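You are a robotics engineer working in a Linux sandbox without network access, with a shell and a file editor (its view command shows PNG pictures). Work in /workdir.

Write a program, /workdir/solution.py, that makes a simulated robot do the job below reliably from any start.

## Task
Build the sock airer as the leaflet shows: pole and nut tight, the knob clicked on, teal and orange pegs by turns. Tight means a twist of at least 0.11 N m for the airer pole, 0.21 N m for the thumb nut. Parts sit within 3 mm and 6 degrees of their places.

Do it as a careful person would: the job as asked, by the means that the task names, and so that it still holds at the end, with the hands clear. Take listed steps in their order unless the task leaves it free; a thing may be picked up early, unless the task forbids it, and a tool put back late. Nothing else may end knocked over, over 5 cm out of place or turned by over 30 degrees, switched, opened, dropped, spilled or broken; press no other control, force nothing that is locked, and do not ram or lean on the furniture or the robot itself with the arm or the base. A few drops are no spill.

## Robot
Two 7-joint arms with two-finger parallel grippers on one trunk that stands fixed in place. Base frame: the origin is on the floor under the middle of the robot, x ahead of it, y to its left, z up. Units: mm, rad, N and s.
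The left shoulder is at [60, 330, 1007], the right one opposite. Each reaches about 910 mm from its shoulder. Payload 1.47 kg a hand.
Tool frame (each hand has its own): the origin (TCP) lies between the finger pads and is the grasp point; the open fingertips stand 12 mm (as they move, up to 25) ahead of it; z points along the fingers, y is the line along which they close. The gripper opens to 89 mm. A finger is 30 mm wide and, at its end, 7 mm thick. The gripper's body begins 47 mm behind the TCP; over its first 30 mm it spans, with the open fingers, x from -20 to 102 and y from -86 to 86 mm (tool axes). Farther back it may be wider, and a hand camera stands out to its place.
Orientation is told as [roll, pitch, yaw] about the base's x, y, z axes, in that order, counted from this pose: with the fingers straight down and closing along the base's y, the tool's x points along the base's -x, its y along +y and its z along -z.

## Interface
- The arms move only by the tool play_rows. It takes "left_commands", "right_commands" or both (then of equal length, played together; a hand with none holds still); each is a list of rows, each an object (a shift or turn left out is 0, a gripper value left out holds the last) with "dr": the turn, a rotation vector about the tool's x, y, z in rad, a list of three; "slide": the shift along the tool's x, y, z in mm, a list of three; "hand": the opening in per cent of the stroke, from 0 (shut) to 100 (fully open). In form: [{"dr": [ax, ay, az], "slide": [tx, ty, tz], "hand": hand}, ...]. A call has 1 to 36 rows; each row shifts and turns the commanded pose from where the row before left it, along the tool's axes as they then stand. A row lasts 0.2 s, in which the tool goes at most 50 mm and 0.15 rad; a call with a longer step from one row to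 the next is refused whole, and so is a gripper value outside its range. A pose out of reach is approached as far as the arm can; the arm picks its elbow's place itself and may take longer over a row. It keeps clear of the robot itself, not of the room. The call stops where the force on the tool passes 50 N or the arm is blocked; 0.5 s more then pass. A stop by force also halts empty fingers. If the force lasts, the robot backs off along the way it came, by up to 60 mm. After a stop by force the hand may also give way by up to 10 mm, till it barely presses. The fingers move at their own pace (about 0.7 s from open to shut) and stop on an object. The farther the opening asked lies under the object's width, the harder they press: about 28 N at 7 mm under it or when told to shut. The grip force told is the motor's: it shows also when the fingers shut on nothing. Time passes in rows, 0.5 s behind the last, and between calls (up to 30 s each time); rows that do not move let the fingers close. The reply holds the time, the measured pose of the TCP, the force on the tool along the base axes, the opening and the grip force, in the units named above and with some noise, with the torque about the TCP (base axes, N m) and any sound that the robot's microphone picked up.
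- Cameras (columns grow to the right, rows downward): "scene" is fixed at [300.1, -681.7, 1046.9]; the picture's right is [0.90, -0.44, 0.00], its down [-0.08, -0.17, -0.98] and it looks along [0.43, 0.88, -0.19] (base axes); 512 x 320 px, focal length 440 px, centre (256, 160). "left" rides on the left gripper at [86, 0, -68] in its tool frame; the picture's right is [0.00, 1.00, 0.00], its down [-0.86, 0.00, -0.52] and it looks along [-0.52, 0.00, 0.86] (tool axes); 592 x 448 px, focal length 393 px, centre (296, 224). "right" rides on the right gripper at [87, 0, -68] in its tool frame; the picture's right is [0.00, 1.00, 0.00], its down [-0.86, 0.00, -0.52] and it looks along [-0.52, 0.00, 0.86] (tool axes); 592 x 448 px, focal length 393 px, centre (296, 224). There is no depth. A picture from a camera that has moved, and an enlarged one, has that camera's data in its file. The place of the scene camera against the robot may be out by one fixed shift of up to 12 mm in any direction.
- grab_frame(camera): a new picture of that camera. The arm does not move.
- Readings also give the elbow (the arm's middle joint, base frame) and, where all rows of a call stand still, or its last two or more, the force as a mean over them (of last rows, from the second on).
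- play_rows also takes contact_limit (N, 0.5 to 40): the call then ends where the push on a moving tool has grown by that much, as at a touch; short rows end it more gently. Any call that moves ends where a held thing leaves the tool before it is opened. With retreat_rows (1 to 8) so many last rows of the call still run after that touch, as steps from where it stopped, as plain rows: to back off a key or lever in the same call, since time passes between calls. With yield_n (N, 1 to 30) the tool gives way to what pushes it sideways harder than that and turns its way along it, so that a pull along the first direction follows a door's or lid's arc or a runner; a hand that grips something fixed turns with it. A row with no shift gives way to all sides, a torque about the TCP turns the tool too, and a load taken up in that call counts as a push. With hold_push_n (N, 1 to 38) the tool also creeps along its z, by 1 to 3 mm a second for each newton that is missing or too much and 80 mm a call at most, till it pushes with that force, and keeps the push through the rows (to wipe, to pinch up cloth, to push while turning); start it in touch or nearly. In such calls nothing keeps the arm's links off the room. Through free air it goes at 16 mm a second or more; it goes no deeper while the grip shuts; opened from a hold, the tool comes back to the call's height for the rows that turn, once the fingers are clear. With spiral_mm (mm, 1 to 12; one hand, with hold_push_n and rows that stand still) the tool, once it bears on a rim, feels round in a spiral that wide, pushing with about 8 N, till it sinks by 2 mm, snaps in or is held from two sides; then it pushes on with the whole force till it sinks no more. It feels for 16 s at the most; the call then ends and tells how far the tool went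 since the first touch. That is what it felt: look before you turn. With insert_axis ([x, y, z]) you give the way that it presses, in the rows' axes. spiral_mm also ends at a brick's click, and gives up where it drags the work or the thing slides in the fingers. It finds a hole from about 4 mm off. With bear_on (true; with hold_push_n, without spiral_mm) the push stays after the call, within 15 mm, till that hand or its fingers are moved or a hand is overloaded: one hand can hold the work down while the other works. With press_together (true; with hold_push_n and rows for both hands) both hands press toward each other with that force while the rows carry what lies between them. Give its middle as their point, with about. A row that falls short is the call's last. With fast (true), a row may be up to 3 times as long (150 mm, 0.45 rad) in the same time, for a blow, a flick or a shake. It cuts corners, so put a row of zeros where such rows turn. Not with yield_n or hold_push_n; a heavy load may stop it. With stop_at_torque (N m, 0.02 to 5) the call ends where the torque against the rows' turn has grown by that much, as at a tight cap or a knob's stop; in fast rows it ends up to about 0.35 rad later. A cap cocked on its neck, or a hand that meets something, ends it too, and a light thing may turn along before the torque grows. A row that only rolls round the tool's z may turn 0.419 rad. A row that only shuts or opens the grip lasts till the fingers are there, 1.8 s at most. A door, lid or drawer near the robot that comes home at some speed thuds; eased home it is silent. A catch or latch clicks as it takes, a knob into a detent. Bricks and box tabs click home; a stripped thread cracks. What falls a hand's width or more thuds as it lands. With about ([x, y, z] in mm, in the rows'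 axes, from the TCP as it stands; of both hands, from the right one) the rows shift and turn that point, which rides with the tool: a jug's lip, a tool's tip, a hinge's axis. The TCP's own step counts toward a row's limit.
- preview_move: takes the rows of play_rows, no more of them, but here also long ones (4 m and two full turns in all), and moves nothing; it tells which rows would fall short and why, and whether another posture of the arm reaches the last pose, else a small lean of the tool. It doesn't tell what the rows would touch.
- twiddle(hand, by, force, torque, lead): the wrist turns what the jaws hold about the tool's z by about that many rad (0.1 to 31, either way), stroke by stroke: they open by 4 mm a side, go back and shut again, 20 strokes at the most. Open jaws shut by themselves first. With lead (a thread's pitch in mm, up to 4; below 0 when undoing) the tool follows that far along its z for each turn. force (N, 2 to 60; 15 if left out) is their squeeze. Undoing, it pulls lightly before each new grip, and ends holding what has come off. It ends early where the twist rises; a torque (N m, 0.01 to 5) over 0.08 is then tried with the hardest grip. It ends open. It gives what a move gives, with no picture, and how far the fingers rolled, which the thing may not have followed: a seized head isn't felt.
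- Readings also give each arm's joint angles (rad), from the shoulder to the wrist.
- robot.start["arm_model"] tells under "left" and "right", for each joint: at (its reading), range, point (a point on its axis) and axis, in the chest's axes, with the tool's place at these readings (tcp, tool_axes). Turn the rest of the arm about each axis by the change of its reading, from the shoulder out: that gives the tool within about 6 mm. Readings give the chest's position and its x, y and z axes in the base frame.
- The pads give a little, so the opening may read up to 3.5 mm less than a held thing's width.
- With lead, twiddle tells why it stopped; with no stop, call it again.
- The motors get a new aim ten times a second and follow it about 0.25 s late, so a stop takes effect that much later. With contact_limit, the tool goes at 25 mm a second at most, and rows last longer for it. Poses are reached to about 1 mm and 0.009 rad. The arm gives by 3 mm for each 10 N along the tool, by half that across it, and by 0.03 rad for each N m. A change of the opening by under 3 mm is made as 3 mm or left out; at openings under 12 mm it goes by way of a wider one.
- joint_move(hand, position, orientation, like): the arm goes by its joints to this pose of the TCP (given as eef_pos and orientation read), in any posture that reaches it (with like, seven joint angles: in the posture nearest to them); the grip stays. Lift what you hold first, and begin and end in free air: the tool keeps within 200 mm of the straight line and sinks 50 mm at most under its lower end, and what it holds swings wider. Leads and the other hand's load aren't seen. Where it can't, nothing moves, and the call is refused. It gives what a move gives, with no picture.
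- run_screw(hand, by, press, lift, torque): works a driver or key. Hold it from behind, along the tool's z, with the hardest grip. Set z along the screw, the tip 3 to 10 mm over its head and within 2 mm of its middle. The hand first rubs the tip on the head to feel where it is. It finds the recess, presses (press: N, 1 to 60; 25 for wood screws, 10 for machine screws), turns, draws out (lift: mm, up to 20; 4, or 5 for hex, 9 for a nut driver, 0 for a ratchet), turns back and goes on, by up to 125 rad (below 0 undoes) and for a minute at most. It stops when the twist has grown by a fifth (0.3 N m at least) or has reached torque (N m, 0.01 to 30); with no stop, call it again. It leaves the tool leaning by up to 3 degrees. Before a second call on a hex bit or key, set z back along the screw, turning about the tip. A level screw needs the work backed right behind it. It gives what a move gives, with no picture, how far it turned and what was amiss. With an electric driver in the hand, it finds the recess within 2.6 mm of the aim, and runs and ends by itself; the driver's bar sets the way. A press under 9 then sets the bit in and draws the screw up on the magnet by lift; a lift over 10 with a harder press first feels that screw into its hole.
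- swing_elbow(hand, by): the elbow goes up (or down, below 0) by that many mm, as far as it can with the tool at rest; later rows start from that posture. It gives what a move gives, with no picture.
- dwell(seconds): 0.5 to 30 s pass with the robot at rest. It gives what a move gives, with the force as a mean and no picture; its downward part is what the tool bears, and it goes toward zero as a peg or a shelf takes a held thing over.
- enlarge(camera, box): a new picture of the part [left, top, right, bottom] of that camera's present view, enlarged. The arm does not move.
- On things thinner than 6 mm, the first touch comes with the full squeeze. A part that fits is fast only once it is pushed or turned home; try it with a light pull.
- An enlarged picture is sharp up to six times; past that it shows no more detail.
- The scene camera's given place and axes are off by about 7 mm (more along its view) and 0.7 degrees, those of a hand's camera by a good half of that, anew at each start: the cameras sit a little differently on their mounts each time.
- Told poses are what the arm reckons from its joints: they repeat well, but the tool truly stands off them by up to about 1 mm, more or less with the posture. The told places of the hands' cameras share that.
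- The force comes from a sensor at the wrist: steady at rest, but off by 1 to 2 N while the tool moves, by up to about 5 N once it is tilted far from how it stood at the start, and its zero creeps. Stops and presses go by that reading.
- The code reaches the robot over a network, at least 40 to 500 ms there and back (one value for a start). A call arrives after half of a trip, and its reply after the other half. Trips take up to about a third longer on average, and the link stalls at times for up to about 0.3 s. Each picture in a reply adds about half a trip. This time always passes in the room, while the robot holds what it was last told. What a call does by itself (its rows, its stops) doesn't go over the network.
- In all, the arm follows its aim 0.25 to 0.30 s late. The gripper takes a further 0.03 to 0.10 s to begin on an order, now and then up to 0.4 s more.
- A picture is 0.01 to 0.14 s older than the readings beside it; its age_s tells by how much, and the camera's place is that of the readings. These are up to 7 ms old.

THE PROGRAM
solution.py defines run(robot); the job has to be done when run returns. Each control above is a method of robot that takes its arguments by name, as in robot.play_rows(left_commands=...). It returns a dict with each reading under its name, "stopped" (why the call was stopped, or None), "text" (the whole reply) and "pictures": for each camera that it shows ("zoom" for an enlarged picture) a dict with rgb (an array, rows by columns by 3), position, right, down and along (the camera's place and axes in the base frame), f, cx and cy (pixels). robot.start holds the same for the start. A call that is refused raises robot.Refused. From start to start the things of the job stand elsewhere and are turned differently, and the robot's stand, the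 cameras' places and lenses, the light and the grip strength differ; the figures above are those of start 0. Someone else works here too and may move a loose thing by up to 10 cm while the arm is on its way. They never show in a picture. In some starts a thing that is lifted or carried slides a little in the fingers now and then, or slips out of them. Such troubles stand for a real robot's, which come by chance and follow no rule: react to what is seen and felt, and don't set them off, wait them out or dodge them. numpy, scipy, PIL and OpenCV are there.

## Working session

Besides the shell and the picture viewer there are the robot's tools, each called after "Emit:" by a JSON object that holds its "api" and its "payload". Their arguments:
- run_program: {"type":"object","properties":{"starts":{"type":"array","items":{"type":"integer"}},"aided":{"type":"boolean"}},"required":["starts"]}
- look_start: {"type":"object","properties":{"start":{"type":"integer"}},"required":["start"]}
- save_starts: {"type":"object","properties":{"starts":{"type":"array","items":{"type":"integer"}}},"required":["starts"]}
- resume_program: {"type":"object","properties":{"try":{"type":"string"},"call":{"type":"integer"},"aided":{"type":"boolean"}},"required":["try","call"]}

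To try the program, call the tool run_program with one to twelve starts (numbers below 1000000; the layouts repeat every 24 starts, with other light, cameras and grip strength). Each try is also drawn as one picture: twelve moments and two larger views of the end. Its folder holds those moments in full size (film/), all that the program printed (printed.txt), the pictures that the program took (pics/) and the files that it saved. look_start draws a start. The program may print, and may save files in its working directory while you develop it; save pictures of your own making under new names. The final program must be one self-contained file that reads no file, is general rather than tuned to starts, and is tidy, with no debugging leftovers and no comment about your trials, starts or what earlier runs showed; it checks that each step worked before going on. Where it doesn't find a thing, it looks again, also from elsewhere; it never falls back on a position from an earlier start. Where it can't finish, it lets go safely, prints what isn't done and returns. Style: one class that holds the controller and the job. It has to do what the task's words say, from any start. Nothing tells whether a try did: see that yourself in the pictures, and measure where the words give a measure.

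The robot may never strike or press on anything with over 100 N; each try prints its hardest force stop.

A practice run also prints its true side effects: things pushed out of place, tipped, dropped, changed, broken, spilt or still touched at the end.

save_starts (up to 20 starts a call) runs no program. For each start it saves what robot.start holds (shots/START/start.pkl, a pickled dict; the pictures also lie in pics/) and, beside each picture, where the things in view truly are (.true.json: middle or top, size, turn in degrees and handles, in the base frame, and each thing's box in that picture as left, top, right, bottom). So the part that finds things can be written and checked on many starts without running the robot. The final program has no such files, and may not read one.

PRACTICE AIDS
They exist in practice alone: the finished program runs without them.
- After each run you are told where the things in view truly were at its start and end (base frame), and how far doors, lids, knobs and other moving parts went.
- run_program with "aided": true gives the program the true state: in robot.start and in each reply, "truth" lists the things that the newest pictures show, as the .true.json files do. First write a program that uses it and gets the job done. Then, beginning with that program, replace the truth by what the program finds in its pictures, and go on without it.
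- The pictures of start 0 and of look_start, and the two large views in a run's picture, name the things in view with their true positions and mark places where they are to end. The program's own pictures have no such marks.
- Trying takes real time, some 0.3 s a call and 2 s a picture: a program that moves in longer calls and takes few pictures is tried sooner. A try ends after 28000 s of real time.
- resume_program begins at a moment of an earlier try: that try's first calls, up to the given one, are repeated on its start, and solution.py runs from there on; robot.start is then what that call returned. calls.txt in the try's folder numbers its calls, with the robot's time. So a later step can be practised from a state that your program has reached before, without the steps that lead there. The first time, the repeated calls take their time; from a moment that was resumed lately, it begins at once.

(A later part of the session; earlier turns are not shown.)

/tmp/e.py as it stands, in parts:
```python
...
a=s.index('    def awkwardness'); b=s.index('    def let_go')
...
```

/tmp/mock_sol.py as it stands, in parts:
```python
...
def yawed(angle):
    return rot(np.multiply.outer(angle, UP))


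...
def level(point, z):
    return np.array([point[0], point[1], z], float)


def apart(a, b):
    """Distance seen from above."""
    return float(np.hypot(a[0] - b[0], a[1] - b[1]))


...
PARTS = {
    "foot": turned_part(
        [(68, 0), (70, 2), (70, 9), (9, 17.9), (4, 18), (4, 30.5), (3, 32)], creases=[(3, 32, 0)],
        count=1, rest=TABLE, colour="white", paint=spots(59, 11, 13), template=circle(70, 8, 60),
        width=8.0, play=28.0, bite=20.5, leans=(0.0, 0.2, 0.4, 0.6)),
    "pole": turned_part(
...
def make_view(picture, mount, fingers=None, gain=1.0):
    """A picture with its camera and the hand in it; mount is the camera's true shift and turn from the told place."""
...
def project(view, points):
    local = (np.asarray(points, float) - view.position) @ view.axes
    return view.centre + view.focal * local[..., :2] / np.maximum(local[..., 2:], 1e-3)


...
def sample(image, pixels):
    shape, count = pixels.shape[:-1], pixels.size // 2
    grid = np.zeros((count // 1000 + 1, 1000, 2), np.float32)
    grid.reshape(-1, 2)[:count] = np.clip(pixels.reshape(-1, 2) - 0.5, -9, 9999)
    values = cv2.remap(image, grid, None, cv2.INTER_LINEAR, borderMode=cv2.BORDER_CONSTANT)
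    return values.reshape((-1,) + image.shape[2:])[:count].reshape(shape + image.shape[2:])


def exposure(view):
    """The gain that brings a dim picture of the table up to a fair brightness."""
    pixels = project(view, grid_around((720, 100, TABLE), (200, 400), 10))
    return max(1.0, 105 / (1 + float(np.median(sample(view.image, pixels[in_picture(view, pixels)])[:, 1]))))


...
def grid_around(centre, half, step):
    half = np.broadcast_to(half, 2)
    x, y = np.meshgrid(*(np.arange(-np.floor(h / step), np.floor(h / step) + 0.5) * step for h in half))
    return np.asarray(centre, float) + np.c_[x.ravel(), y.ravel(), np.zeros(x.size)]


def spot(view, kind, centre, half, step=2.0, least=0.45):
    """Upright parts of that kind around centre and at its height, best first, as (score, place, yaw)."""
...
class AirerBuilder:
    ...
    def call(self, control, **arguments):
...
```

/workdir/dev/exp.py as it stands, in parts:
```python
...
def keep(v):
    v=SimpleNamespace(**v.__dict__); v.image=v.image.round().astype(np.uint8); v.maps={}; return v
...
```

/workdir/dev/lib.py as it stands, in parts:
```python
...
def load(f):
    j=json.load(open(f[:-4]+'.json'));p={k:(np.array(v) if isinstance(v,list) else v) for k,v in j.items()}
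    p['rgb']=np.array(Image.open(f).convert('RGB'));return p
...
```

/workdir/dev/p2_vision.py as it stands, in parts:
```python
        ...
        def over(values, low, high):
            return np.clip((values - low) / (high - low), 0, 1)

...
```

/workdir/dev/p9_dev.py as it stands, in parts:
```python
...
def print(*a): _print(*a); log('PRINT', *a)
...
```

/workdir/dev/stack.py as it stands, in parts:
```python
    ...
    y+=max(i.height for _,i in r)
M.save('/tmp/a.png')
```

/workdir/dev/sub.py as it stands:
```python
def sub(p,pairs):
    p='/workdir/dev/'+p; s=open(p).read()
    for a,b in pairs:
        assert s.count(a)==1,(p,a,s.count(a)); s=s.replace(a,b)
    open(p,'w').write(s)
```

```bash
cd /workdir && sed -n 175,470p dev/p2_vision.py
```

```text
    "orange peg": peg_part("orange"),
}

# The height of each part's origin in the finished airer.
SEAT = {"foot": TABLE, "pole": 758.0, "bush": 863.0, "hub": 873.0, "arm": 879.0, "disc": 909.0, "nut": 919.0,
        "knob": 935.0, "teal peg": 909.0 - PEG_SHANK, "orange peg": 909.0 - PEG_SHANK}
POLE_TIP = SEAT["pole"] + POLE_LENGTH

# The rack, the block and the tray: boxes about the middle of the parts on them, x along their row.
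SUPPORTS = {
    ("arm",): [[(-124, 124), (13, 21), (-1, 18)], [(-124, 124), (70.5, 78.5), (-1, 18)], [(-118, 118), (-10, 78), (-7, -1)]],
    PEGS: [[(-60, 60), (-36, 36), (-4, 32)]],
    ("pole", "bush", "disc"): [[(-94, 94), (-35, 35), (-8, 0)], [(62, 68), (-3, 3), (0, 14)]],
}


def grasp(kind, lean):
    """The tool's position and axes, in the part's axes, as it holds the part."""
    part = PARTS[kind]
    tip = tip_ahead(part.width)
    if kind == "arm":
        return np.array([26.0, 0.0, part.bite + tip]), attitude(np.pi)
    axes = attitude(0.0, lean)
    on_axis, corner = axes @ [-15.5 * min(1.0, lean / 0.75), 0, tip], axes @ [-15.5, 0, tip]
    return np.array([-on_axis[0], 0.0, part.bite - corner[2]]), axes


# ---------------------------------------------------------------- pictures

def make_view(picture, mount, fingers=None, gain=1.0):
    """A picture with its camera and the hand in it; mount is the camera's true shift and turn from the told place."""
    u, _, vt = np.linalg.svd(np.array([picture["right"], picture["down"], picture["along"]], float).T)
    axes = u @ vt
    return SimpleNamespace(image=cv2.GaussianBlur(np.float32(gain * picture["rgb"]), (0, 0), 0.8),
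                           position=np.asarray(picture["position"], float) + axes @ mount[:3],
                           axes=axes @ rot(mount[3:]), focal=float(picture["f"]),
                           centre=np.array([picture["cx"], picture["cy"]], float), fingers=fingers, maps={})


def project(view, points):
    local = (np.asarray(points, float) - view.position) @ view.axes
    return view.centre + view.focal * local[..., :2] / np.maximum(local[..., 2:], 1e-3)


def on_level(view, pixels, z):
    flat = (np.asarray(pixels, float) - view.centre) / view.focal
    sight = np.concatenate([flat, np.ones_like(flat[..., :1])], axis=-1) @ view.axes.T
    return view.position + sight * (z - view.position[2]) / sight[..., 2:]


def in_picture(view, pixels, margin=3.0):
    height, width = view.image.shape[:2]
    return np.all((pixels > margin) & (pixels < [width - margin, height - margin]), axis=-1)


def pixel_size(view, point):
    """Millimetres a pixel at that point."""
    return float((np.asarray(point) - view.position) @ view.axes[:, 2]) / view.focal


def sample(image, pixels):
    shape, count = pixels.shape[:-1], pixels.size // 2
    grid = np.zeros((count // 1000 + 1, 1000, 2), np.float32)
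    grid.reshape(-1, 2)[:count] = np.clip(pixels.reshape(-1, 2) - 0.5, -9, 9999)
    values = cv2.remap(image, grid, None, cv2.INTER_LINEAR, borderMode=cv2.BORDER_CONSTANT)
    return values.reshape((-1,) + image.shape[2:])[:count].reshape(shape + image.shape[2:])


def exposure(view):
    """The gain that brings a dim picture of the table up to a fair brightness."""
    pixels = project(view, grid_around((720, 100, TABLE), (200, 400), 10))
    return max(1.0, 105 / (1 + float(np.median(sample(view.image, pixels[in_picture(view, pixels)])[:, 1]))))


def colour_map(view, colour):
    """How well each pixel fits a named colour, from 0 to 1."""
    if colour not in view.maps:
        def over(values, low, high):
            return np.clip((values - low) / (high - low), 0, 1)

        logs = np.log(view.image + 6)
        red, blue, green = logs[..., 0] - logs[..., 1], logs[..., 2] - logs[..., 1], view.image[..., 1]
        neutral = over(np.abs(red), 0.24, 0.15) * over(blue, 0.17, 0.09) * over(blue, -0.3, -0.2)
        view.maps[colour] = np.asarray({
            "white": lambda: neutral * over(green, 55, 80),
            "dark": lambda: over(np.abs(red), 0.3, 0.18) * over(np.abs(blue), 0.3, 0.18) * over(green, 150, 110),
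            "wood": lambda: (over(red - blue + 0.12 * over(green, 240, 252), 0.1, 0.22)
                             * over(red, 0.48, 0.38) * over(green, 45, 70)),
            "brass": lambda: np.maximum(over(blue, -0.2, -0.4) * over(red, 0.48, 0.36),
                                        over(green, 170, 210) * over(blue, 0.08, 0.02) * over(red, 0.3, 0.2)),
            "red": lambda: over(red, 0.35, 0.6) * over(blue, -0.3, -0.15),
            "orange": lambda: (over(red + 0.4 * over(green, 150, 240), 0.3, 0.45)
                               * over(blue - 0.08 * over(green, 190, 240), -0.3, -0.5)),
            "teal": lambda: over(red, -0.3, -0.5) * over(blue, 0.24, 0.14),
        }[colour](), np.float32)
    return view.maps[colour]


def direction_map(view, blur):
    """Edge directions as doubled angles, of length near 1 on clear edges and near 0 elsewhere."""
    key = round(blur, 1)
    if key not in view.maps:
        logs = cv2.GaussianBlur(np.log(view.image + 10), (0, 0), blur)
        gx, gy = (cv2.Sobel(logs, cv2.CV_32F, *order, scale=(blur + 0.8) / 8) for order in ((1, 0), (0, 1)))
        xx, yy, xy = (gx * gx).sum(2), (gy * gy).sum(2), (gx * gy).sum(2)
        view.maps[key] = np.dstack([xx - yy, 2 * xy]) / (xx + yy + 0.07 ** 2)[..., None]
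    return view.maps[key]


def match(view, template, places, axes, step):
    """How well the template's edges are seen at each of the poses."""
    size = pixel_size(view, places.mean(0) + axes[0] @ template[:, :3].mean(0))
    field = direction_map(view, max(0.6, 0.55 * step / size))
    scores = []
    for start in range(0, len(places), 2000):
        turn, shift = axes[start:start + 2000].transpose(0, 2, 1), places[start:start + 2000, None]
        at = project(view, template[:, :3] @ turn + shift)
        t = unit(project(view, (template[:, :3] + 0.1 * template[:, 3:6]) @ turn + shift) - at)
        seen = sample(field, at)
        scores.append(np.mean(seen[..., 0] * (t[..., 1] ** 2 - t[..., 0] ** 2) - seen[..., 1] * 2 * t[..., 0] * t[..., 1], 1))
    return np.concatenate(scores)


def grid_around(centre, half, step):
    half = np.broadcast_to(half, 2)
    x, y = np.meshgrid(*(np.arange(-np.floor(h / step), np.floor(h / step) + 0.5) * step for h in half))
    return np.asarray(centre, float) + np.c_[x.ravel(), y.ravel(), np.zeros(x.size)]


def spot(view, kind, centre, half, step=2.0, least=0.45):
    """Upright parts of that kind around centre and at its height, best first, as (score, place, yaw)."""
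    part = PARTS[kind]
    places = grid_around(centre, half, step)
    colour = colour_map(view, part.colour)
    places = places[sample(colour, project(view, places[:, None] + part.paint[:2])).max(1) > 0.3]
    if kind in ("arm", "hub"):
        yaws = np.arange(0, 2 * np.pi, 0.04) if kind == "arm" else np.arange(0, np.pi / 3, 0.07)
        paint = part.paint @ yawed(yaws).transpose(0, 2, 1)
        painted = np.array([sample(colour, project(view, places[:, None] + points)).mean(1) for points in paint])
        turn, index = np.nonzero(painted > (0.85 if kind == "arm" else 0.55))
        places, angles, painted = places[index], yaws[turn], painted[turn, index]
    else:
        painted = sample(colour, project(view, places[:, None] + part.paint)).mean(1)
        places, painted = places[painted > 0.55], painted[painted > 0.55]
        angles = np.arctan2(*(view.position - places).T[1::-1])
    if not len(places):
        return []
    scores = match(view, part.template, places, yawed(angles), step) * np.minimum(painted + 0.2, 1)
    found = []
    while scores.max() >= least and len(found) < part.count + 4:
        best = int(scores.argmax())
        found.append((float(scores[best]), places[best], float(angles[best])))
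        scores = np.where(np.linalg.norm(places - places[best], axis=1) < 17, -1, scores)
    return found


def arm_yaws(view, centre, least):
    """The directions in which fitted arms are seen round centre, with at least that score."""
    yaws = np.linspace(0, 2 * np.pi, 720, endpoint=False)
    template = arm_outline()[arm_outline()[:, 0] > 12]
    scores = match(view, template, centre + SOCKET_RADIUS * yawed(yaws)[:, :, 0], yawed(yaws), 2.5).reshape(6, -1)
    best = np.square(np.maximum(scores, 0)).sum(0).argmax()
    return yaws.reshape(6, -1)[scores[:, best] > least, best]


def peg_in(view, arm):
    """The kind of peg that covers a fitted arm's eye, if any. In strong light an orange one is as pale as the wood."""
    head, bar = (project(view, spots(r, z, x=x) @ arm.axes.T + arm.place) for r, z, x in ((4, 47, ARM_LENGTH), (3, 30, 60)))
    if sample(colour_map(view, "teal"), head).mean() > 0.35:
        return "teal peg"
    bright = sample(view.image, head)[:, 0].mean() / sample(view.image, bar)[:, 0].mean()
    return "orange peg" if bright + 0.15 * sample(colour_map(view, "orange"), head).mean() > 0.95 else None


def find_edges(view, outline, reach):
    """For each sample of an outline, the picture's edge within reach (mm) of it."""
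    points = outline[:, :3]
    at = project(view, points)
    along = unit(project(view, points + 0.05 * outline[:, 3:6]) - at)
    across = np.c_[along[:, 1], -along[:, 0]]
    across *= np.where(np.sum(across * (project(view, points + 0.05 * outline[:, 6:9]) - at), 1) < 0, -1, 1)[:, None]
    size = ((points - view.position) @ view.axes[:, 2]) / view.focal
    span = max(2.5, reach / np.median(size))
    offsets = np.arange(-np.ceil(span) - 4, np.ceil(span) + 4.1, 0.5)
    lines = at[:, None] + across[:, None] * offsets[:, None]
    profile = np.mean([sample(view.image, lines + k * along[:, None]) for k in (-1.5, 0, 1.5)], axis=0)
    slope = 2 * gaussian_filter1d(profile, 1.6, axis=1, order=1)
    strength = np.linalg.norm(slope, axis=2) / np.sqrt(3) * (outline[:, 9:] * slope.sum(2) >= 0)
    peak = (strength >= np.roll(strength, 1, 1)) & (strength >= np.roll(strength, -1, 1)) & (np.abs(offsets) <= span)
    best = np.clip((strength * peak * (1 - 0.6 * (offsets / span) ** 2)).argmax(1), 1, len(offsets) - 2)
    rows = np.arange(len(best))
    a, b, c = (strength[rows, best + k] for k in (-1, 0, 1))
    offset = offsets[best] + 0.5 * np.clip(0.5 * (a - c) / np.minimum(a - 2 * b + c, -1e-6), -1, 1)
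    pixels = at + across * offset[:, None]
    inside = in_picture(view, at) & in_picture(view, pixels, 5)
    clear = inside & peak[rows, best] & (b > 1.0 + 0.012 * profile[rows, best].mean(1))
    return SimpleNamespace(pixels=pixels, across=across, size=size, inside=inside, clear=clear)


def edge_errors(view, points, edges):
    return (np.sum((project(view, points) - edges.pixels) * edges.across, 1) * edges.size)[edges.clear]


def solve(errors, spread, tolerance, start=None, rounds=4):
    """Robust least squares for unknowns that are expected within spread of zero (0: fixed)."""
    spread = np.asarray(spread, float)
    free = np.flatnonzero(spread)
    x = np.zeros(len(spread)) if start is None else start.copy()
    for _ in range(rounds):
        r = errors(x)
        if not len(r):
            break
        jacobian = np.stack([(errors(x + 1e-4 * spread * (np.arange(len(x)) == i)) - r) / 1e-4 for i in free], 1)
        weight = 1 / (1 + (r / tolerance) ** 2) ** 2 / 0.2 ** 2
        normal = jacobian.T @ (jacobian * weight[:, None]) + np.eye(len(free))
        x[free] -= spread[free] * np.linalg.solve(normal, jacobian.T @ (weight * r) + x[free] / spread[free])
    return x


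def fit(views, kind, place, axes, search, spread, frame=UPRIGHT, pivot=None, bodies=(), tumbled=False):
    """Finds a part near a pose and moves its outline onto the edges in the pictures.

    search and spread are shifts along and turns about the axes of frame: how far to search,
    and how far the pose may then still change. The bodies may hide some of the part.
    """
    pivot = place if pivot is None else pivot

    def pose(x):
        turn = rot(x[..., 3:] @ frame.T)
        return pivot + turn @ (place - pivot) + x[..., :3] @ frame.T, turn @ axes

    def visible(x):
        p, r = pose(x)
        seen = []
        for view in views:
            outline = outline_of(kind, r.T @ (view.position - p), tumbled)
            points = outline[:, :3] @ r.T + p
            hidden = [screened(view.position, points + (2.0 if tumbled else 0.3) * UP, *body) for body in [view.fingers, *bodies]]
            outline = outline[in_picture(view, project(view, points)) & ~np.any(hidden, axis=0)]
            seen += [SimpleNamespace(view=view, outline=outline)] if len(outline) >= 12 else []
        return seen

    def errors(x):
        p, r = pose(x)
        return np.concatenate([edge_errors(s.view, s.outline[:, :3] @ r.T + p, s.edges) for s in seen])

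    nothing = SimpleNamespace(place=place, axes=axes, support=0.0, count=0)
    seen = visible(np.zeros(6))
    if not seen:
        return nothing
    lever = np.percentile(np.linalg.norm(seen[0].outline[:, :3] @ axes.T + place - pivot, axis=1), 90)
    step = max(0.8, 0.12 * max(search[:3]), (3 if tumbled else 2) * max(pixel_size(s.view, pivot) for s in seen))
    steps = np.repeat([step, 1.3 * step / lever], 3)
    ranges = [np.arange(-np.floor(half / s), np.floor(half / s) + 0.5) * s for half, s in zip(search, steps)]
    trials = np.stack(np.meshgrid(*ranges), axis=-1).reshape(-1, 6)
    scores = np.mean([match(s.view, s.outline[::len(s.outline) // 90 + 1], *pose(trials), step) for s in seen], axis=0)
    x = trials[np.argmax(scores - 0.03 * np.linalg.norm(trials / (np.asarray(search) + 1e-9), axis=1))]
    for reach in (3.0, 2.5, 2.0, 1.5, 1.2) if tumbled else (1.3 * step, 0.8 * step, 0.5, 0.35):
        seen = visible(x)
        if not seen:
            return nothing
        for s in seen:
            s.edges = find_edges(s.view, placed(s.outline, *pose(x)[::-1]), reach)
        size = max(np.median(s.edges.size) for s in seen)
        x = solve(errors, spread, max(0.6 * reach, 0.8 * size), x)
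    close = np.sum(np.abs(errors(x)) < max(0.8 if tumbled else 0.25, 0.7 * size))
    count = sum(len(s.outline) for s in seen)
    place, axes = pose(x)
    return SimpleNamespace(place=place, axes=axes, support=close / count, count=count, seen=seen)


def fit_mount(sightings):
    """A camera's true shift and turn, from fits of the hub in pictures that were taken as told."""
    yaws = [bearing(found.axes[:, 0]) for found in sightings]
    yaws = [yaw - wrap(yaw - yaws[0], np.pi / 3) for yaw in yaws]

    def errors(x):
        return np.concatenate([
            edge_errors(SimpleNamespace(position=s.view.position + s.view.axes @ x[:3], axes=s.view.axes @ rot(x[3:6]),
                                        focal=s.view.focal, centre=s.view.centre),
                        s.outline[:, :3] @ yawed(yaw + x[9]).T + level(sightings[0].place, TABLE) + x[6:9], s.edges)
            for found, yaw in zip(sightings, yaws) for s in found.seen])

    spread = [8, 8, 15, 0.02, 0.02, 0.02, 20, 20, 0.1, 0.1]
    x = None
    for tolerance in (30, 3, 0.5):
        x = solve(errors, spread, tolerance, x)
    return x[:6], float(np.percentile(np.abs(errors(x)), 85))
```

```bash
cd /workdir && cat > dev/calls.py <<'EOF'
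import sys,re
# compact call list: only looks
run=sys.argv[1]; a,b=int(sys.argv[2]),int(sys.argv[3])
out=[]
for l in open(f'/workdir/runs/{run}/calls.txt'):
    n,t,_,c=l.split()[:4]
    if a<=int(n)<=b: out.append({'play_rows':'.','enlarge':f'Z{n}','grab_frame':f'G{n}','dwell':'d','twiddle':'T','joint_move':'J'}.get(c,c))
print(''.join(o if len(o)==1 else ' '+o for o in out))
EOF
python3 dev/calls.py 047_start301 1 560; ls runs/047_start301/pics | grep png | sed -n '1,140p' | tr '\n' ' ' | sed 's/.png//g'
```

```text
JJ. G4. G6.. G9. G11. G13.d Z16.d Z19.d Z22..d Z26.d Z29..d Z33.d Z36.d Z39..d Z43.d Z46. G48. G50.J. G54. G56. G58. G60.. G63. G65..d Z69..J.d Z75.d Z78.d Z81.J.d Z86..d Z90.d Z93.d Z96..J.d Z102.d Z105..J.d Z111.d Z114.d Z117.d Z120..J.d Z126.d Z129.J.d Z134.d Z137..J.d Z143.d Z146.d Z149.d Z152.d Z155.d Z158..J.d Z164..d Z168.d Z171.d Z174.d Z177.d Z180.d Z183.d Z186.J. Z190........... Z202......d Z210 Z211.......d Z220..T.....J............ Z242......d Z250 Z251....... Z259......d Z267 Z268........J. Z279......d Z287 Z288...... Z295.... G300. G302. G304.. G307. G309. G311. G313.J. G317. G319.d Z322.d Z325.d Z328.d Z331..J.d Z337.d Z340.d Z343.d Z346.d Z349.d Z352.d Z355.d Z358.d Z361.d Z364.d Z367..J.d Z373.d Z376.d Z379.d Z382.d Z385..J.d Z391.d Z394..J.d Z400.d Z403.d Z406.d Z409.d Z412.d Z415.d Z418.d Z421.d Z424..J.d Z430.d Z433.d Z436.d Z439..J.d Z445.. Z448...J. G454. G456. G458.. G461. G463. G465. G467.. G470. G472.d Z475.d Z478.d Z481..J.d Z487.d Z490.d Z493.d Z496..J.d Z502.d Z505.d Z508.d Z511.d Z514.d Z517.d Z520.d Z523..J.d Z529.d Z532.d Z535..J.d Z541.d Z544.d Z547.d Z550..J.d Z556.d Z559.
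000_left 000_right 000_scene 005_left 009_left 013_right 016_right 019_right 023_zoom 027_zoom 031_zoom 036_zoom 040_zoom 046_zoom 050_zoom 054_zoom 059_zoom 063_zoom 065_left 068_left 073_right 076_right 078_right 081_right 085_left 087_left 092_zoom 1002_zoom 1005_zoom 100_zoom 1011_zoom 1014_zoom 1017_zoom 1024_zoom 1027_zoom 1030_zoom 1032_zoom 103_zoom 1042_zoom 1043_zoom 1057_zoom 1065_zoom 1066_zoom 1079_left 107_zoom 1081_left 1084_left 1087_right 1089_right 1091_right 1093_right 1096_left 1098_left 1101_zoom 1104_zoom 1110_zoom 1113_zoom 1116_zoom 1119_zoom 1125_zoom 1128_zoom 1131_zoom 1134_zoom 1137_zoom 113_zoom 1141_zoom 1144_zoom 1150_zoom 1156_zoom 1159_zoom 1162_zoom 1165_zoom 1171_zoom 1174_zoom 1177_zoom 1180_zoom 1183_zoom 1186_zoom 1189_zoom 118_zoom 1192_zoom 1195_zoom 1199_zoom 1202_zoom 1205_zoom 1208_zoom 1214_zoom 1217_zoom 121_zoom 1220_zoom 1223_zoom 1229_zoom 1234_left 1236_left 1238_left 1241_right 1243_right 1245_right 1247_right 1251_left 1253_left 1257_zoom 125_zoom 1260_zoom 1263_zoom 1269_zoom 1272_zoom 1275_zoom 1278_zoom 1281_zoom 1284_zoom 1290_zoom 1296_zoom 1299_zoom 1302_zoom 1305_zoom 1308_zoom 1311_zoom 1314_zoom 1317_zoom 1325_zoom 1328_zoom 132_zoom 1331_zoom 1334_zoom 1340_zoom 1343_zoom 1346_zoom 1349_zoom 1352_zoom 1355_zoom 135_zoom 1361_zoom 1364_zoom 1367_zoom 1373_zoom 1376_zoom 1379_zoom 1385_zoom 1388_zoom 
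```

```bash
cd /workdir && cat > dev/pics.py <<'EOF'
import sys,glob,os,cv2,numpy as np
# pics.py run cols scale call... : the picture taken by each call number (from calls.txt)
run=sys.argv[1]; cols=int(sys.argv[2]); sc=float(sys.argv[3])
calls=[int(l.split()[0]) for l in open(f'/workdir/runs/{run}/calls.txt') if l.split()[3] in('enlarge','grab_frame')]
files=sorted([f for f in glob.glob(f'/workdir/runs/{run}/pics/*.png') if not os.path.basename(f).startswith('000')],key=lambda f:int(os.path.basename(f).split('_')[0]))
def pic(n): return files[calls.index(n)]
if __name__=='__main__':
    print(len(calls),len(files))
    ims=[]
    for n in map(int,sys.argv[4:]):
        im=cv2.resize(cv2.imread(pic(n)),(int(592*sc),int(448*sc)),interpolation=cv2.INTER_AREA); cv2.putText(im,str(n),(4,16),0,.55,(0,255,255),2); ims.append(im)
    while len(ims)%cols: ims.append(0*ims[0])
    cv2.imwrite('/tmp/a.png',np.vstack([np.hstack(ims[i:i+cols]) for i in range(0,len(ims),cols)]))
EOF
python3 dev/pics.py 047_start301 2 1 50 63 295 302
```

```text
489 489
```

View /tmp/a.png

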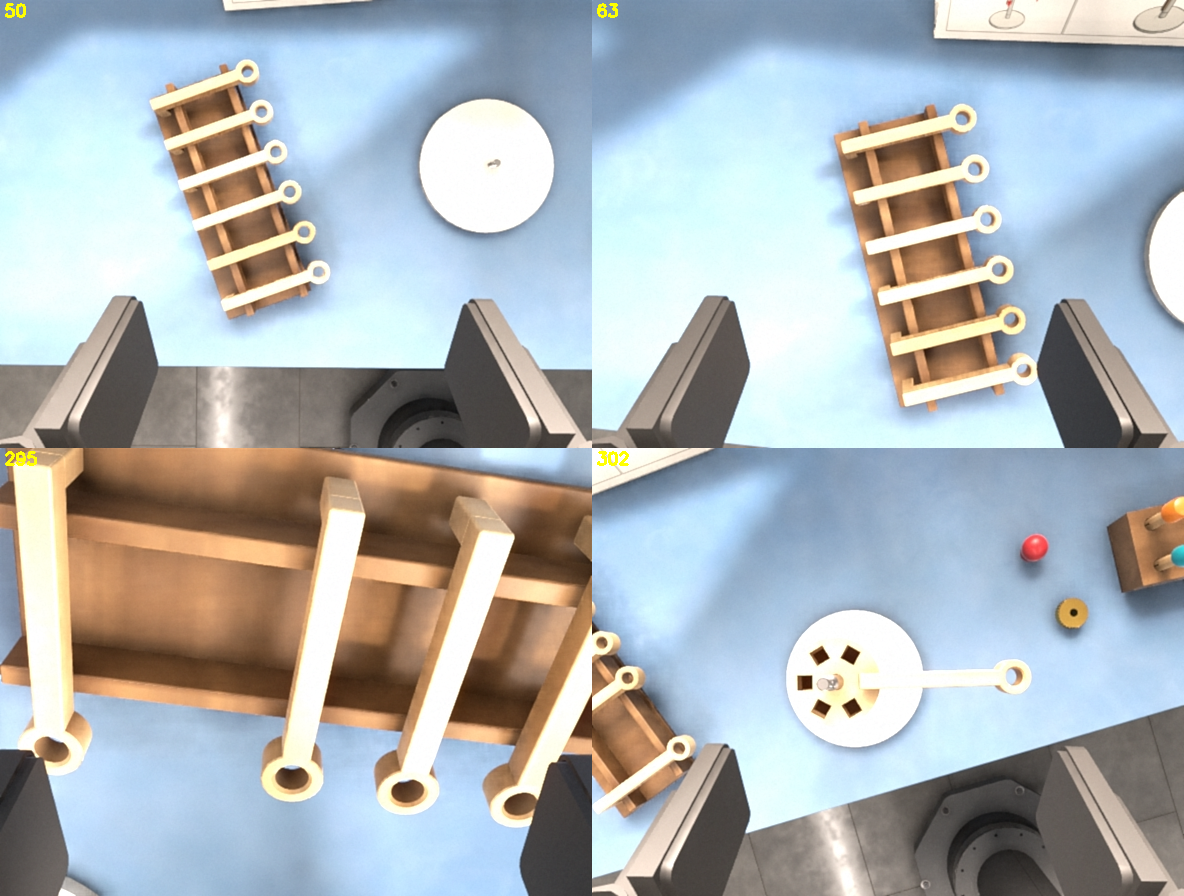

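```bash
cd /workdir && cat dev/lib.py | head -40; cat dev/p2b_stray.py
```

```text
import os,pickle,json,sys
from PIL import Image
for f in ('p1_geom.py','p2_vision.py','p2b_stray.py'):
    exec(compile(open('/workdir/dev/'+f).read(),f,'exec'))
def load(f):
    j=json.load(open(f[:-4]+'.json'));p={k:(np.array(v) if isinstance(v,list) else v) for k,v in j.items()}
    p['rgb']=np.array(Image.open(f).convert('RGB'));return p
MOUNT4={'right':np.array([-2.16,-1.8,-1.8,-.00172,.00374,-.00042]),'left':np.array([3.5,2.4,14.7,-.00367,.00309,.00052])}
def overlay(view,founds,scale=1,gain=1.):
    im=np.clip(255*(np.clip(view.image,0,255)/255)**(1/gain),0,255).astype(np.uint8).copy()
    if scale!=1: im=cv2.resize(im,None,fx=scale,fy=scale,interpolation=cv2.INTER_CUBIC)
    for f in founds:
        if not hasattr(f,'outline'): continue
        uv=project(view,f.outline[:,:3]@f.axes.T+f.place)*scale
        for p,c in zip(uv,f.edges.clear):
            if np.abs(p).max()<5000: cv2.circle(im,(int(p[0]*16-8),int(p[1]*16-8)),20,(0,255,0) if c else (255,0,255),-1,cv2.LINE_AA,4)
    return im
def mont(ims,n,out):
    h=max(i.shape[0] for i in ims);w=max(i.shape[1] for i in ims)
    M=np.zeros((h*((len(ims)+n-1)//n),w*n,3),np.uint8)
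    for k,i in enumerate(ims): M[k//n*h:k//n*h+i.shape[0],k%n*w:k%n*w+i.shape[1]]=i
    Image.fromarray(M).save(out)
def plane_grid(v,O,U,W,u0,u1,w0,w1,res,step,gain=1.):
    u=np.arange(u0,u1,res);w=np.arange(w1,w0,-res)
    P=np.asarray(O,float)+u[None,:,None]*U+w[:,None,None]*W
    im=np.clip(255*(np.clip(sample(v.image,project(v,P)),0,255)/255)**(1/gain),0,255).astype(np.uint8).copy();g=im.copy()
    for a in np.arange(np.ceil(u0/step)*step,u1,step):
        x=int(round((a-u0)/res));cv2.line(g,(x,0),(x,len(w)),(255,255,0),1);cv2.putText(im,'%d'%a,(x+1,10),0,.33,(255,0,0));cv2.putText(g,'%d'%a,(x+1,10),0,.33,(255,0,0))
    for a in np.arange(np.ceil(w0/step)*step,w1,step):
        y=int(round((w1-a)/res));cv2.line(g,(0,y),(len(u),y),(255,255,0),1);cv2.putText(im,'%d'%a,(0,y-1),0,.33,(255,0,0));cv2.putText(g,'%d'%a,(0,y-1),0,.33,(255,0,0))
    return cv2.addWeighted(im,.7,g,.3,0)
np.set_printoptions(precision=3,suppress=True,linewidth=150)
import glob,re
def replay(run):
    """(call, kind, view, place before, place after, support, hand) for each logged fit"""
    d=glob.glob(f'/workdir/runs/{run}*')[0]
    mount=pickle.load(open(sorted(glob.glob(d+'/ck_*.pkl'),key=lambda f:float(os.path.basename(f).split('_')[1]))[-1],'rb'))[1]['mount']
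    zooms=sorted(glob.glob(d+'/pics/*_zoom.png'),key=lambda f:int(os.path.basename(f).split('_')[0]))
    fits=[];hand=None
    for l in open(d+'/log.txt'):


# ---------------------------------------------------------------- parts that lie anyhow
# A skin is a table of surface samples: a point, and its normal times the area that it stands for.

def turned_skin(profile, count, x=0.0):
    """The skin of what a line of (radius, height) sweeps out round z."""
    a, b = np.array(profile[:-1], float), np.array(profile[1:], float)
    areas = np.r_[0, np.cumsum(np.pi * (a + b)[:, 0] * np.linalg.norm(b - a, axis=1))]
    piece, share = np.divmod(np.interp((np.arange(count) + 0.5) / count * areas[-1], areas, np.arange(len(areas))), 1)
    a, b, out = a[piece.astype(int)], b[piece.astype(int)], yawed(2.4 * np.arange(count))[:, :, 0]
    (r, z), (dr, dz) = (a + share[:, None] * (b - a)).T[..., None], unit(b - a).T[..., None]
    return np.c_[r * out + z * UP + [x, 0, 0], (dz * out - dr * UP) * areas[-1] / count]


def beam_skin(start, end, across, count):
    """The skin of a beam's four sides; across holds its two half widths as vectors."""
    k, (u, v) = np.arange(count)[:, None], np.array(across, float)
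    normal, aside = np.where(k % 2, u, v) * np.where(k % 4 < 2, 1, -1), np.where(k % 2, v, u)
    points = np.array(start) + (k + 0.5) / count * np.subtract(end, start) + normal + aside * (k * 0.618 % 1 * 2 - 1)
    return np.c_[points, unit(normal) * np.linalg.norm(aside, axis=1)[:, None] * 8 * np.linalg.norm(np.subtract(end, start)) / count]


def coats(kind):
    """A part's colours, each with the skin that has it."""
    part = PARTS[kind]
    if kind == "arm":
        ring = [(6.5, TENON), (11, TENON), (11, ARM_HEIGHT), (6.5, ARM_HEIGHT)]
        return [("wood", np.vstack([beam_skin((-5, 0, 24), (85, 0, 24), [(0, 5, 0), (0, 0, 6)], 60),
                                    beam_skin((0, 0, 0), (0, 0, TENON), [(0, 5, 0), (5, 0, 0)], 20),
                                    turned_skin(ring, 34, ARM_LENGTH)]))]
    profile = [(r, z) for r, z in part.profile if z <= 104]
    hole = part.bore[0][0] if part.bore else 0.0
    profile = [(hole, 0.0)] + profile + [(hole, profile[-1][1])]
    if kind in PEGS:
        return [(part.colour, turned_skin(profile[3:], 34)), ("wood", turned_skin(profile[:4], 34))]
    return [(part.colour, turned_skin(profile, 89))]


def middle_of(kind):
    """The middle of a part's main colour."""
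    return coats(kind)[0][1][:, :3].mean(0)


def covered(view, bodies):
    """Where the bodies, each given as origin, axes and boxes, appear in a picture."""
    mask = np.zeros(view.image.shape[:2], np.uint8)
    for origin, axes, boxes in bodies:
        for box in boxes + [-1.5, 1.5]:
            corners = box_cloud([box], np.ptp(box, axis=1).max()) @ axes.T + origin
            if np.min((corners - view.position) @ view.axes[:, 2]) > 10:
                cv2.fillConvexPoly(mask, cv2.convexHull(np.int32(project(view, corners))), 1)
    return mask > 0


def evidence(view, colour, radius, known):
    """Above 0 where a patch of that colour and about that radius stands out, below 0 where none does, 0 on known things."""
    span = radius / pixel_size(view, on_level(view, view.centre, TABLE))
    weights = {"wood": (2, 0.7, 0), "white": (5.5, 0, 0), "dark": (0, 0, -2.5), "teal": (-3, 3, 0)}.get(colour, (1, 0.5, -1.5))
    contrast = cv2.morphologyEx(np.log(view.image + 8) @ np.float32(weights), cv2.MORPH_TOPHAT, np.ones((2 * int(span) + 1,) * 2))
    alike = [body for other, body in known if other == colour or other == "wood" and colour in ("white", "brass")]
    paint = colour_map(view, colour) * np.clip(contrast - 0.3, 0, 1) * ~covered(view, alike)
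    crowded = np.clip(2.5 * cv2.GaussianBlur(paint, (0, 0), 2 * span) - 0.9, 0, 1)
    standing_out = 2 * paint * (1 - crowded) - 1
    unseen = covered(view, [body for _, body in known] + [view.fingers])
    return cv2.GaussianBlur(np.where(unseen, np.maximum(standing_out, 0), standing_out), (0, 0), 1.0)


def seek(views, kind, seeds, known):
    """Distinct poses with their middles near the seeds, in which a part covers most of its colours in the views."""
    skins, middle = coats(kind), middle_of(kind)
    maps = {colour: [evidence(view, colour, PARTS[kind].radius, known) for view in views] for colour, _ in skins}
    chance = np.random.default_rng(0)

    def worth(middles, axes):
        total = 0.0
        for colour, skin in skins:
            points = middles[:, None] + (skin[:, :3] - middle) @ axes.transpose(0, 2, 1)
            facing = [np.abs(np.einsum("pji,pj->pi", axes, unit(view.position - middles)) @ skin[:, 3:].T) for view in views]
            seen = sum(np.sum(sample(field, project(view, points)) * weights, 1)
                       for view, field, weights in zip(views, maps[colour], facing))
            sunk = np.maximum(TABLE - 1 - points[..., 2].min(1), 0)
            total = total + 2 * seen / np.linalg.norm(skin[:, 3:], axis=1).sum() - 0.15 * sunk
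        return total / len(skins)

    painted = sum(sample(field, project(view, seeds)) for view, field in zip(views, maps[skins[0][0]]))
    middles = np.repeat(seeds[np.argsort(-painted)[:1000]], 20, axis=0)
    axes = Rotation.from_quat(chance.normal(size=(len(middles), 4))).as_matrix()
    long, lever = (np.array([1.0, 0, 0]), 40.0) if kind == "arm" else (UP, max(PARTS[kind].height / 2, 15.0))
    for stride in np.geomspace(4.0, 0.5, 14):
        scores = worth(middles, axes)
        order = np.argsort(-scores)
        cells = np.round(np.c_[middles / 20, 1.5 * axes @ long, 1.2 * axes[:, :, 2]])[order]
        order = order[np.sort(np.unique(cells, axis=0, return_index=True)[1])[:int(40 * stride) + 20]]
        poses = [(scores[k], middles[k], axes[k]) for k in order]
        parents = np.resize(order, 2500)
        noise = chance.normal(size=(len(parents), 7)) * stride * (np.arange(len(parents)) >= len(order))[:, None]
        middles = middles[parents] + 0.7 * noise[:, :3]
        axes = axes[parents] @ rot(noise[:, 3:6] / lever + 0.25 * noise[:, 6:] * long)
    return poses


def fit_tumbled(views, kind, starts, known):
    """Fits a part's edges from each (middle, axes), the likeliest also turned over and upright. Gives the best fit."""
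    middle, bodies = middle_of(kind), [body for _, body in known if apart(body[0], starts[0][0]) < 300]
    search = [8, 2, 2, 0.3, 0, 0] if kind == "arm" else [3, 3, max(8, PARTS[kind].height / 6), 0, 0, 0.55 * (kind == "hub")]
    spread = [8, 8, 8, 0.2, 0.2, 0.2 * (kind in ("hub", "arm"))]

    def fit_from(pivot, axes):
        """A fit that has the part in the table or in the air loses support."""
        found = fit(views, kind, pivot - axes @ middle, axes, search, spread, axes, pivot, bodies, tumbled=True)
        shell = PARTS[kind].shell @ found.axes.T + found.place
        afloat = min([over_table(shell)] + [box_gaps(shell, *body).min() for body in bodies])
        found.support -= 0.03 * max(-1.5 - afloat, 0) + 0.01 * max(afloat - 5, 0)
        return found

    def merit(found):
        return (found.support - 0.5) * found.count if found.count else -np.inf

    best = max((fit_from(*start) for start in starts), key=merit)
    again = [(best.place + best.axes @ middle, best.axes)]
    if kind != "arm":
        again += [(pivot, turned) for pivot, axes in again + starts[:1] for turned in (axes @ FINGERS_DOWN, UPRIGHT, FINGERS_DOWN)]
    return max([best] + [fit_from(*start) for start in again], key=merit)


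def holds(kind):
    """Where the jaws can close on a part: a point, the line of closing and the width, in the part's axes."""
    part, (_, y, z) = PARTS[kind], UPRIGHT
    if kind == "arm":
        bar = [(np.array([x, 0, 24.0]), line, width) for x in (12, 26, 40, 54, 68) for line, width in ((y, 10.0), (z, 12.0))]
        return bar + [(np.array([ARM_LENGTH, rim, 24.0]), z, 12.0) for rim in (0, 8, -8)]
    rings = [(16, 11.2), (28, 11.2), (65, 18.0)] if kind in PEGS else {
        "pole": [(35, 18.0), (65, 18.0), (88, 18.0)], "nut": [(9.3, part.width)], "knob": [(19, part.width)]}.get(
        kind, [(part.height / 2, part.width)])
    ends = [(part.height / 2 * z, z, part.height)] if part.height < STROKE - 10 else []
    return [(height * z, toward(yaw), width) for height, width in rings for yaw in np.arange(12) * np.pi / 12] + ends


def pinches(thing, floor):
    """Tool poses that hold a thing as it lies and stay above floor, as (cost, point held, position, axes, width, grasp).

    grasp is the tool's pose in the thing's axes once the pads have turned it square.
    """
    spindle = thing.axes[:, 0] if thing.kind == "arm" else UP
    skews = (0, 0.35, -0.35) if thing.kind == "arm" or abs(thing.axes[2, 2]) < 0.9 else (0,)
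    for (point, line, width), roll in product(holds(thing.kind), skews):
        site, rolled = thing.place + thing.axes @ point, rot(roll * spindle) @ thing.axes
        line, boxes = rolled @ line, gripper_boxes(width + 5)
        for lean, across in product(np.arange(-1.2, 1.21, 0.15), (line, -line)) if abs(line[2]) < 0.45 else ():
            along = rot(lean * line) @ unit(line[2] * line - UP)
            axes = np.c_[np.cross(across, along), across, along]
            for rank, (aside, depth) in enumerate(((0, 8), (0, 5.5), (0, 3.5), (8, 3.5), (-8, 3.5), (13, 2.5), (-13, 2.5))):
                position = site + axes @ [aside, 0, depth - tip_ahead(width)]
                if lowest(position, axes, boxes[:8]) > floor + 1.2 and lowest(position, axes, boxes[8:]) > TABLE + 5:
                    yield ((lean / 0.6) ** 2 + (line[2] / 0.2) ** 2 + (roll / 0.1) ** 2 + 0.6 * rank, point, position, axes, width,
                           (point + rolled.T @ (position - site), rolled.T @ axes))


def rests(kind, offset, turn, width):
    """Ways to lay down a part that the tool holds at offset and turn, as (cost, part's axes, height of its origin)."""
    over = unit([1e-3, 0, -1])
    if kind == "arm":
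        ups = [(6, unit([-0.178, 0, 1])), (12, over), (12, UPRIGHT[1]), (12, -UPRIGHT[1])]
    else:
        ups = [(12, unit(level(-turn[:, 2], 0) + [1e-3, 0, 0]))]
        if PARTS[kind].height < 40:
            ups += [(0, UP), (0 if kind in TWO_FACED else 30, over)]
    for cost, up in ups:
        axes = rot(swing(up, UP))
        height = TABLE - np.min(PARTS[kind].shell @ up)
        drop = max(TABLE + 1 - lowest(axes @ offset + height * UP, axes @ turn, gripper_boxes(width)), 0)
        lean = np.arccos(np.clip(-turn[:, 2] @ up, -1, 1))
        yield cost + drop ** 2 + (lean / 0.6) ** 2 + (np.inf if lean > 1.25 else 0), axes, height + drop
```

```bash
cd /workdir && cat > dev/tsurv.py <<'EOF'
import sys
args=sys.argv[1:]; sys.argv=sys.argv[:1]
exec(open('/workdir/dev/lib.py').read())
from multiprocessing import Pool
def grabs(run):
    fs=sorted([f for f in glob.glob(f'/workdir/runs/{run}/pics/*.png') if not os.path.basename(f).startswith('000')],key=lambda f:int(os.path.basename(f).split('_')[0]))
    return [f for f in fs if 'zoom' not in f]
KINDS=[a for a in args if a in PARTS] or list(PARTS); BOOST=[float(a[1:]) for a in args if a[0]=='x'] or [1.]
def one(job):
    run,boost=job; views=[]
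    for f in grabs(run)[:4]:
        p=load(f); p['rgb']=np.clip(p['rgb']*boost,0,255); v=make_view(p,np.zeros(6)); views.append(make_view(p,np.zeros(6),None,exposure(v)))
    out=f"{run} x{boost} tab={np.median(sample(views[1].image,project(views[1],grid_around((650,330,740),(60,150),10)))[:,1]):.0f}"
    for kind in KINDS:
        hits=[h for v in views for h in spot(v,kind,level((690,130),PARTS[kind].rest),(260,540))]
        w=sorted([(s+.15*(sum(h[0] for h in hits if apart(h[1],p)<12)-s),p,y) for s,p,y in hits],key=lambda t:-t[0]); keep=[]
        for s,p,y in w:
            m=p+yawed(y)@PARTS[kind].paint.mean(0)
            if all(np.linalg.norm(PARTS[kind].shell@yawed(y2).T+p2-m,axis=1).min()>=16 for _,p2,y2 in keep): keep.append((s,p,y))
        n=PARTS[kind].count; ws=[k[0] for k in keep]+[0]*8
        out+=f" {kind[:4]}:{ws[n-1]:.2f}/{ws[n]:.2f}"+('!' if ws[n-1]<.66 or ws[n]>.62 else '')
    return out
runs=[os.path.basename(d) for a in args if a[0]=='0' for d in sorted(glob.glob(f'/workdir/runs/{a}*'))]
with Pool(2) as p:
    for o in p.imap(one,[(r,b) for b in BOOST for r in runs]): print(o,flush=True)
EOF
python3 - <<'EOF'
import cv2,sys
sys.argv=['x','047_start301','1','1']; exec(open('/workdir/dev/pics.py').read().split("if __name__")[0])
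im=cv2.imread(pic(50))[...,::-1]
for x,y in ((200,90),(210,130),(225,170),(240,208),(255,250),(270,290),(480,130),(100,200)): print(im[y,x],end=' ')
EOF
echo; python3 dev/tsurv.py 047
```

```text
[255 255 216] [255 255 233] [254 254 254] [255 255 255] [254 254 204] [254 255 249] [253 253 254] [231 255 255] 
047_start300 x1.0 tab=123 foot:1.25/0.00 pole:1.07/0.00 bush:1.03/0.49 hub:1.12/0.00 arm:0.89/0.47 disc:1.12/0.00 nut:1.09/0.00 knob:1.20/0.00 teal:0.69/0.00 oran:0.97/0.00
047_start301 x1.0 tab=193 foot:1.26/0.00 pole:1.06/0.51 bush:0.91/0.00 hub:1.06/0.00 arm:0.62/0.46! disc:1.12/0.56 nut:1.09/0.69! knob:1.09/0.00 teal:0.00/0.00! oran:0.75/0.50
047_start302 x1.0 tab=114 foot:1.27/0.00 pole:1.02/0.49 bush:1.02/0.00 hub:1.11/0.00 arm:0.89/0.47 disc:1.19/0.00 nut:1.10/0.46 knob:1.21/0.00 teal:0.69/0.00 oran:0.95/0.46
047_start303 x1.0 tab=110 foot:1.27/0.00 pole:1.05/0.46 bush:1.05/0.00 hub:1.13/0.00 arm:0.88/0.51 disc:1.27/0.00 nut:1.26/0.47 knob:1.21/0.00 teal:0.00/0.00! oran:0.85/0.00
047_start304 x1.0 tab=147 foot:1.27/0.00 pole:1.06/0.00 bush:0.97/0.46 hub:1.07/0.00 arm:0.89/0.48 disc:1.11/0.00 nut:1.08/0.51 knob:1.09/0.00 teal:0.79/0.00 oran:1.05/0.60
047_start305 x1.0 tab=131 foot:1.13/0.00 pole:1.09/0.00 bush:1.02/0.52 hub:1.12/0.00 arm:0.89/0.00 disc:1.13/0.00 nut:1.07/0.00 knob:1.08/0.00 teal:1.08/0.00 oran:1.02/0.00
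047_start306 x1.0 tab=108 foot:1.27/0.00 pole:1.02/0.51 bush:0.99/0.00 hub:0.97/0.00 arm:0.87/0.00 disc:1.25/0.00 nut:1.09/0.00 knob:1.06/0.00 teal:0.87/0.00 oran:1.00/0.00
047_start307 x1.0 tab=125 foot:1.25/0.00 pole:1.04/0.46 bush:0.98/0.54 hub:0.96/0.00 arm:0.88/0.47 disc:1.12/0.00 nut:1.21/0.00 knob:1.09/0.00 teal:0.60/0.00! oran:0.94/0.00
047_start308 x1.0 tab=157 foot:0.97/0.00 pole:1.03/0.69! bush:0.88/0.45 hub:1.02/0.00 arm:0.85/0.46 disc:1.12/0.00 nut:1.09/0.47 knob:1.09/0.00 teal:1.03/0.00 oran:0.94/0.00
047_start309 x1.0 tab=117 foot:1.26/0.00 pole:1.08/0.49 bush:1.01/0.00 hub:1.06/0.00 arm:0.86/0.52 disc:1.20/0.00 nut:1.09/0.66! knob:1.19/0.00 teal:0.00/0.00! oran:0.93/0.00
047_start310 x1.0 tab=124 foot:1.27/0.00 pole:1.05/0.53 bush:0.89/0.00 hub:0.98/0.00 arm:0.89/0.51 disc:1.13/0.00 nut:1.07/0.55 knob:1.09/0.00 teal:0.93/0.00 oran:1.03/0.54
047_start311 x1.0 tab=108 foot:1.25/0.00 pole:1.08/0.00 bush:1.03/0.00 hub:1.12/0.00 arm:0.89/0.48 disc:1.27/0.00 nut:1.11/0.46 knob:1.17/0.00 teal:0.78/0.00 oran:0.86/0.53
```

```bash
cd /workdir && python3 - <<'EOF'
exec(open('/workdir/dev/sub.py').read())
sub('p2_vision.py',[
("""            "wood": lambda: (over(red - blue + 0.12 * over(green, 240, 252), 0.1, 0.22)
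                             * over(red, 0.48, 0.38) * over(green, 45, 70)),
""","""            "wood": lambda: np.maximum(over(view.image.min(axis=2), 238, 248), over(red, 0.48, 0.38) * over(green, 45, 70)
                                       * over(red - blue + 0.12 * over(green, 240, 252), 0.1, 0.22)),
"""),
])
EOF
time python3 dev/tsurv.py 047 arm hub x1 x1.5 | sed 's/047_start//' | paste - - | column -t;  python3 dev/calls.py 047_start304 290 480;  python3 dev/calls.py 047_start311 60 200; python3 dev/calls.py 047_start300 330 480
```

```text
.... G294. G296. G298.. G301. G303.. Z306........ G315. G317. G319.. G322. G324. G326. G328.. G331. G333.d Z336.d Z339.d Z342..J.d Z348.d Z351.d Z354..J.d Z360..d Z364................d Z382.d Z385..d Z389..J.d Z395. Z397......d Z405 Z406.................J.d Z427.....TTT... G439. Z441.......... G452. G454. G456.. G459. G461. G463. G465.J. G469. G471.d Z474.d Z477..d
........ Z68......d Z76 Z77....J. G84. G86. G88.. G91. G93. G95. G97.. G100. G102.d Z105.d Z108.d Z111..J.d Z117.d Z120.d Z123..J.d Z129.d Z132.d Z135..J.d Z141..J.d Z147.d Z150.d Z153.d Z156.d Z159..J.d Z165..d Z169..J.d Z175..J.d Z181..J.d Z187.d Z190..J.d Z196..J.
 G330. G332. G334.. G337. G339.d Z342.d Z345..d Z349.d Z352.J.d Z357.d Z360..d Z364.d Z367............d Z381.d Z384.d Z387..J.d Z393..J.......... G407.............J.d Z424.d Z427.d Z430..J.d Z436.... G441. G443. G445.. G448. G450. G452. G454.. G457. G459..d Z463.d Z466.d Z469..J.d Z475.d Z478.dbash: column: command not found

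real	2m44.473s
user	4m52.076s
sys	0m2.322s
```

```bash
cd /workdir && python3 dev/tsurv.py 047 arm hub x1 x1.5 | sed 's/047_start//' | paste - - ; python3 dev/calls.py 047_start304 225 300; python3 dev/pics.py 047_start311 3 0.7 68 76 77 84 86 105
```

```text
300 x1.0 tab=123 arm:0.89/0.47 hub:1.12/0.00	301 x1.0 tab=193 arm:0.84/0.46 hub:1.06/0.00
302 x1.0 tab=114 arm:0.89/0.47 hub:1.11/0.00	303 x1.0 tab=110 arm:0.88/0.51 hub:1.12/0.00
304 x1.0 tab=147 arm:0.89/0.48 hub:1.07/0.00	305 x1.0 tab=131 arm:0.89/0.00 hub:1.12/0.00
306 x1.0 tab=108 arm:0.87/0.00 hub:0.97/0.00	307 x1.0 tab=125 arm:0.88/0.47 hub:0.96/0.00
308 x1.0 tab=157 arm:0.85/0.46 hub:1.02/0.00	309 x1.0 tab=117 arm:0.86/0.53 hub:1.06/0.00
310 x1.0 tab=124 arm:0.89/0.51 hub:0.98/0.00	311 x1.0 tab=108 arm:0.89/0.48 hub:1.12/0.00
300 x1.5 tab=185 arm:0.86/0.46 hub:1.12/0.00	301 x1.5 tab=255 arm:0.50/0.49! hub:0.98/0.00
302 x1.5 tab=170 arm:0.87/0.51 hub:1.10/0.46	303 x1.5 tab=157 arm:0.88/0.49 hub:1.12/0.00
304 x1.5 tab=220 arm:0.63/0.49! hub:1.05/0.00	305 x1.5 tab=196 arm:0.87/0.49 hub:1.12/0.00
306 x1.5 tab=148 arm:0.88/0.00 hub:0.97/0.00	307 x1.5 tab=188 arm:0.88/0.46 hub:0.95/0.00
308 x1.5 tab=233 arm:0.62/0.46! hub:1.01/0.00	309 x1.5 tab=153 arm:0.86/0.54 hub:1.05/0.00
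310 x1.5 tab=187 arm:0.88/0.52 hub:0.97/0.00	311 x1.5 tab=157 arm:0.89/0.56 hub:1.12/0.00
.....d Z231 Z232............ Z245......d Z253 Z254......... G264.. Z267......d Z275 Z276...... Z283.......... G294. G296. G298..
196 196
```

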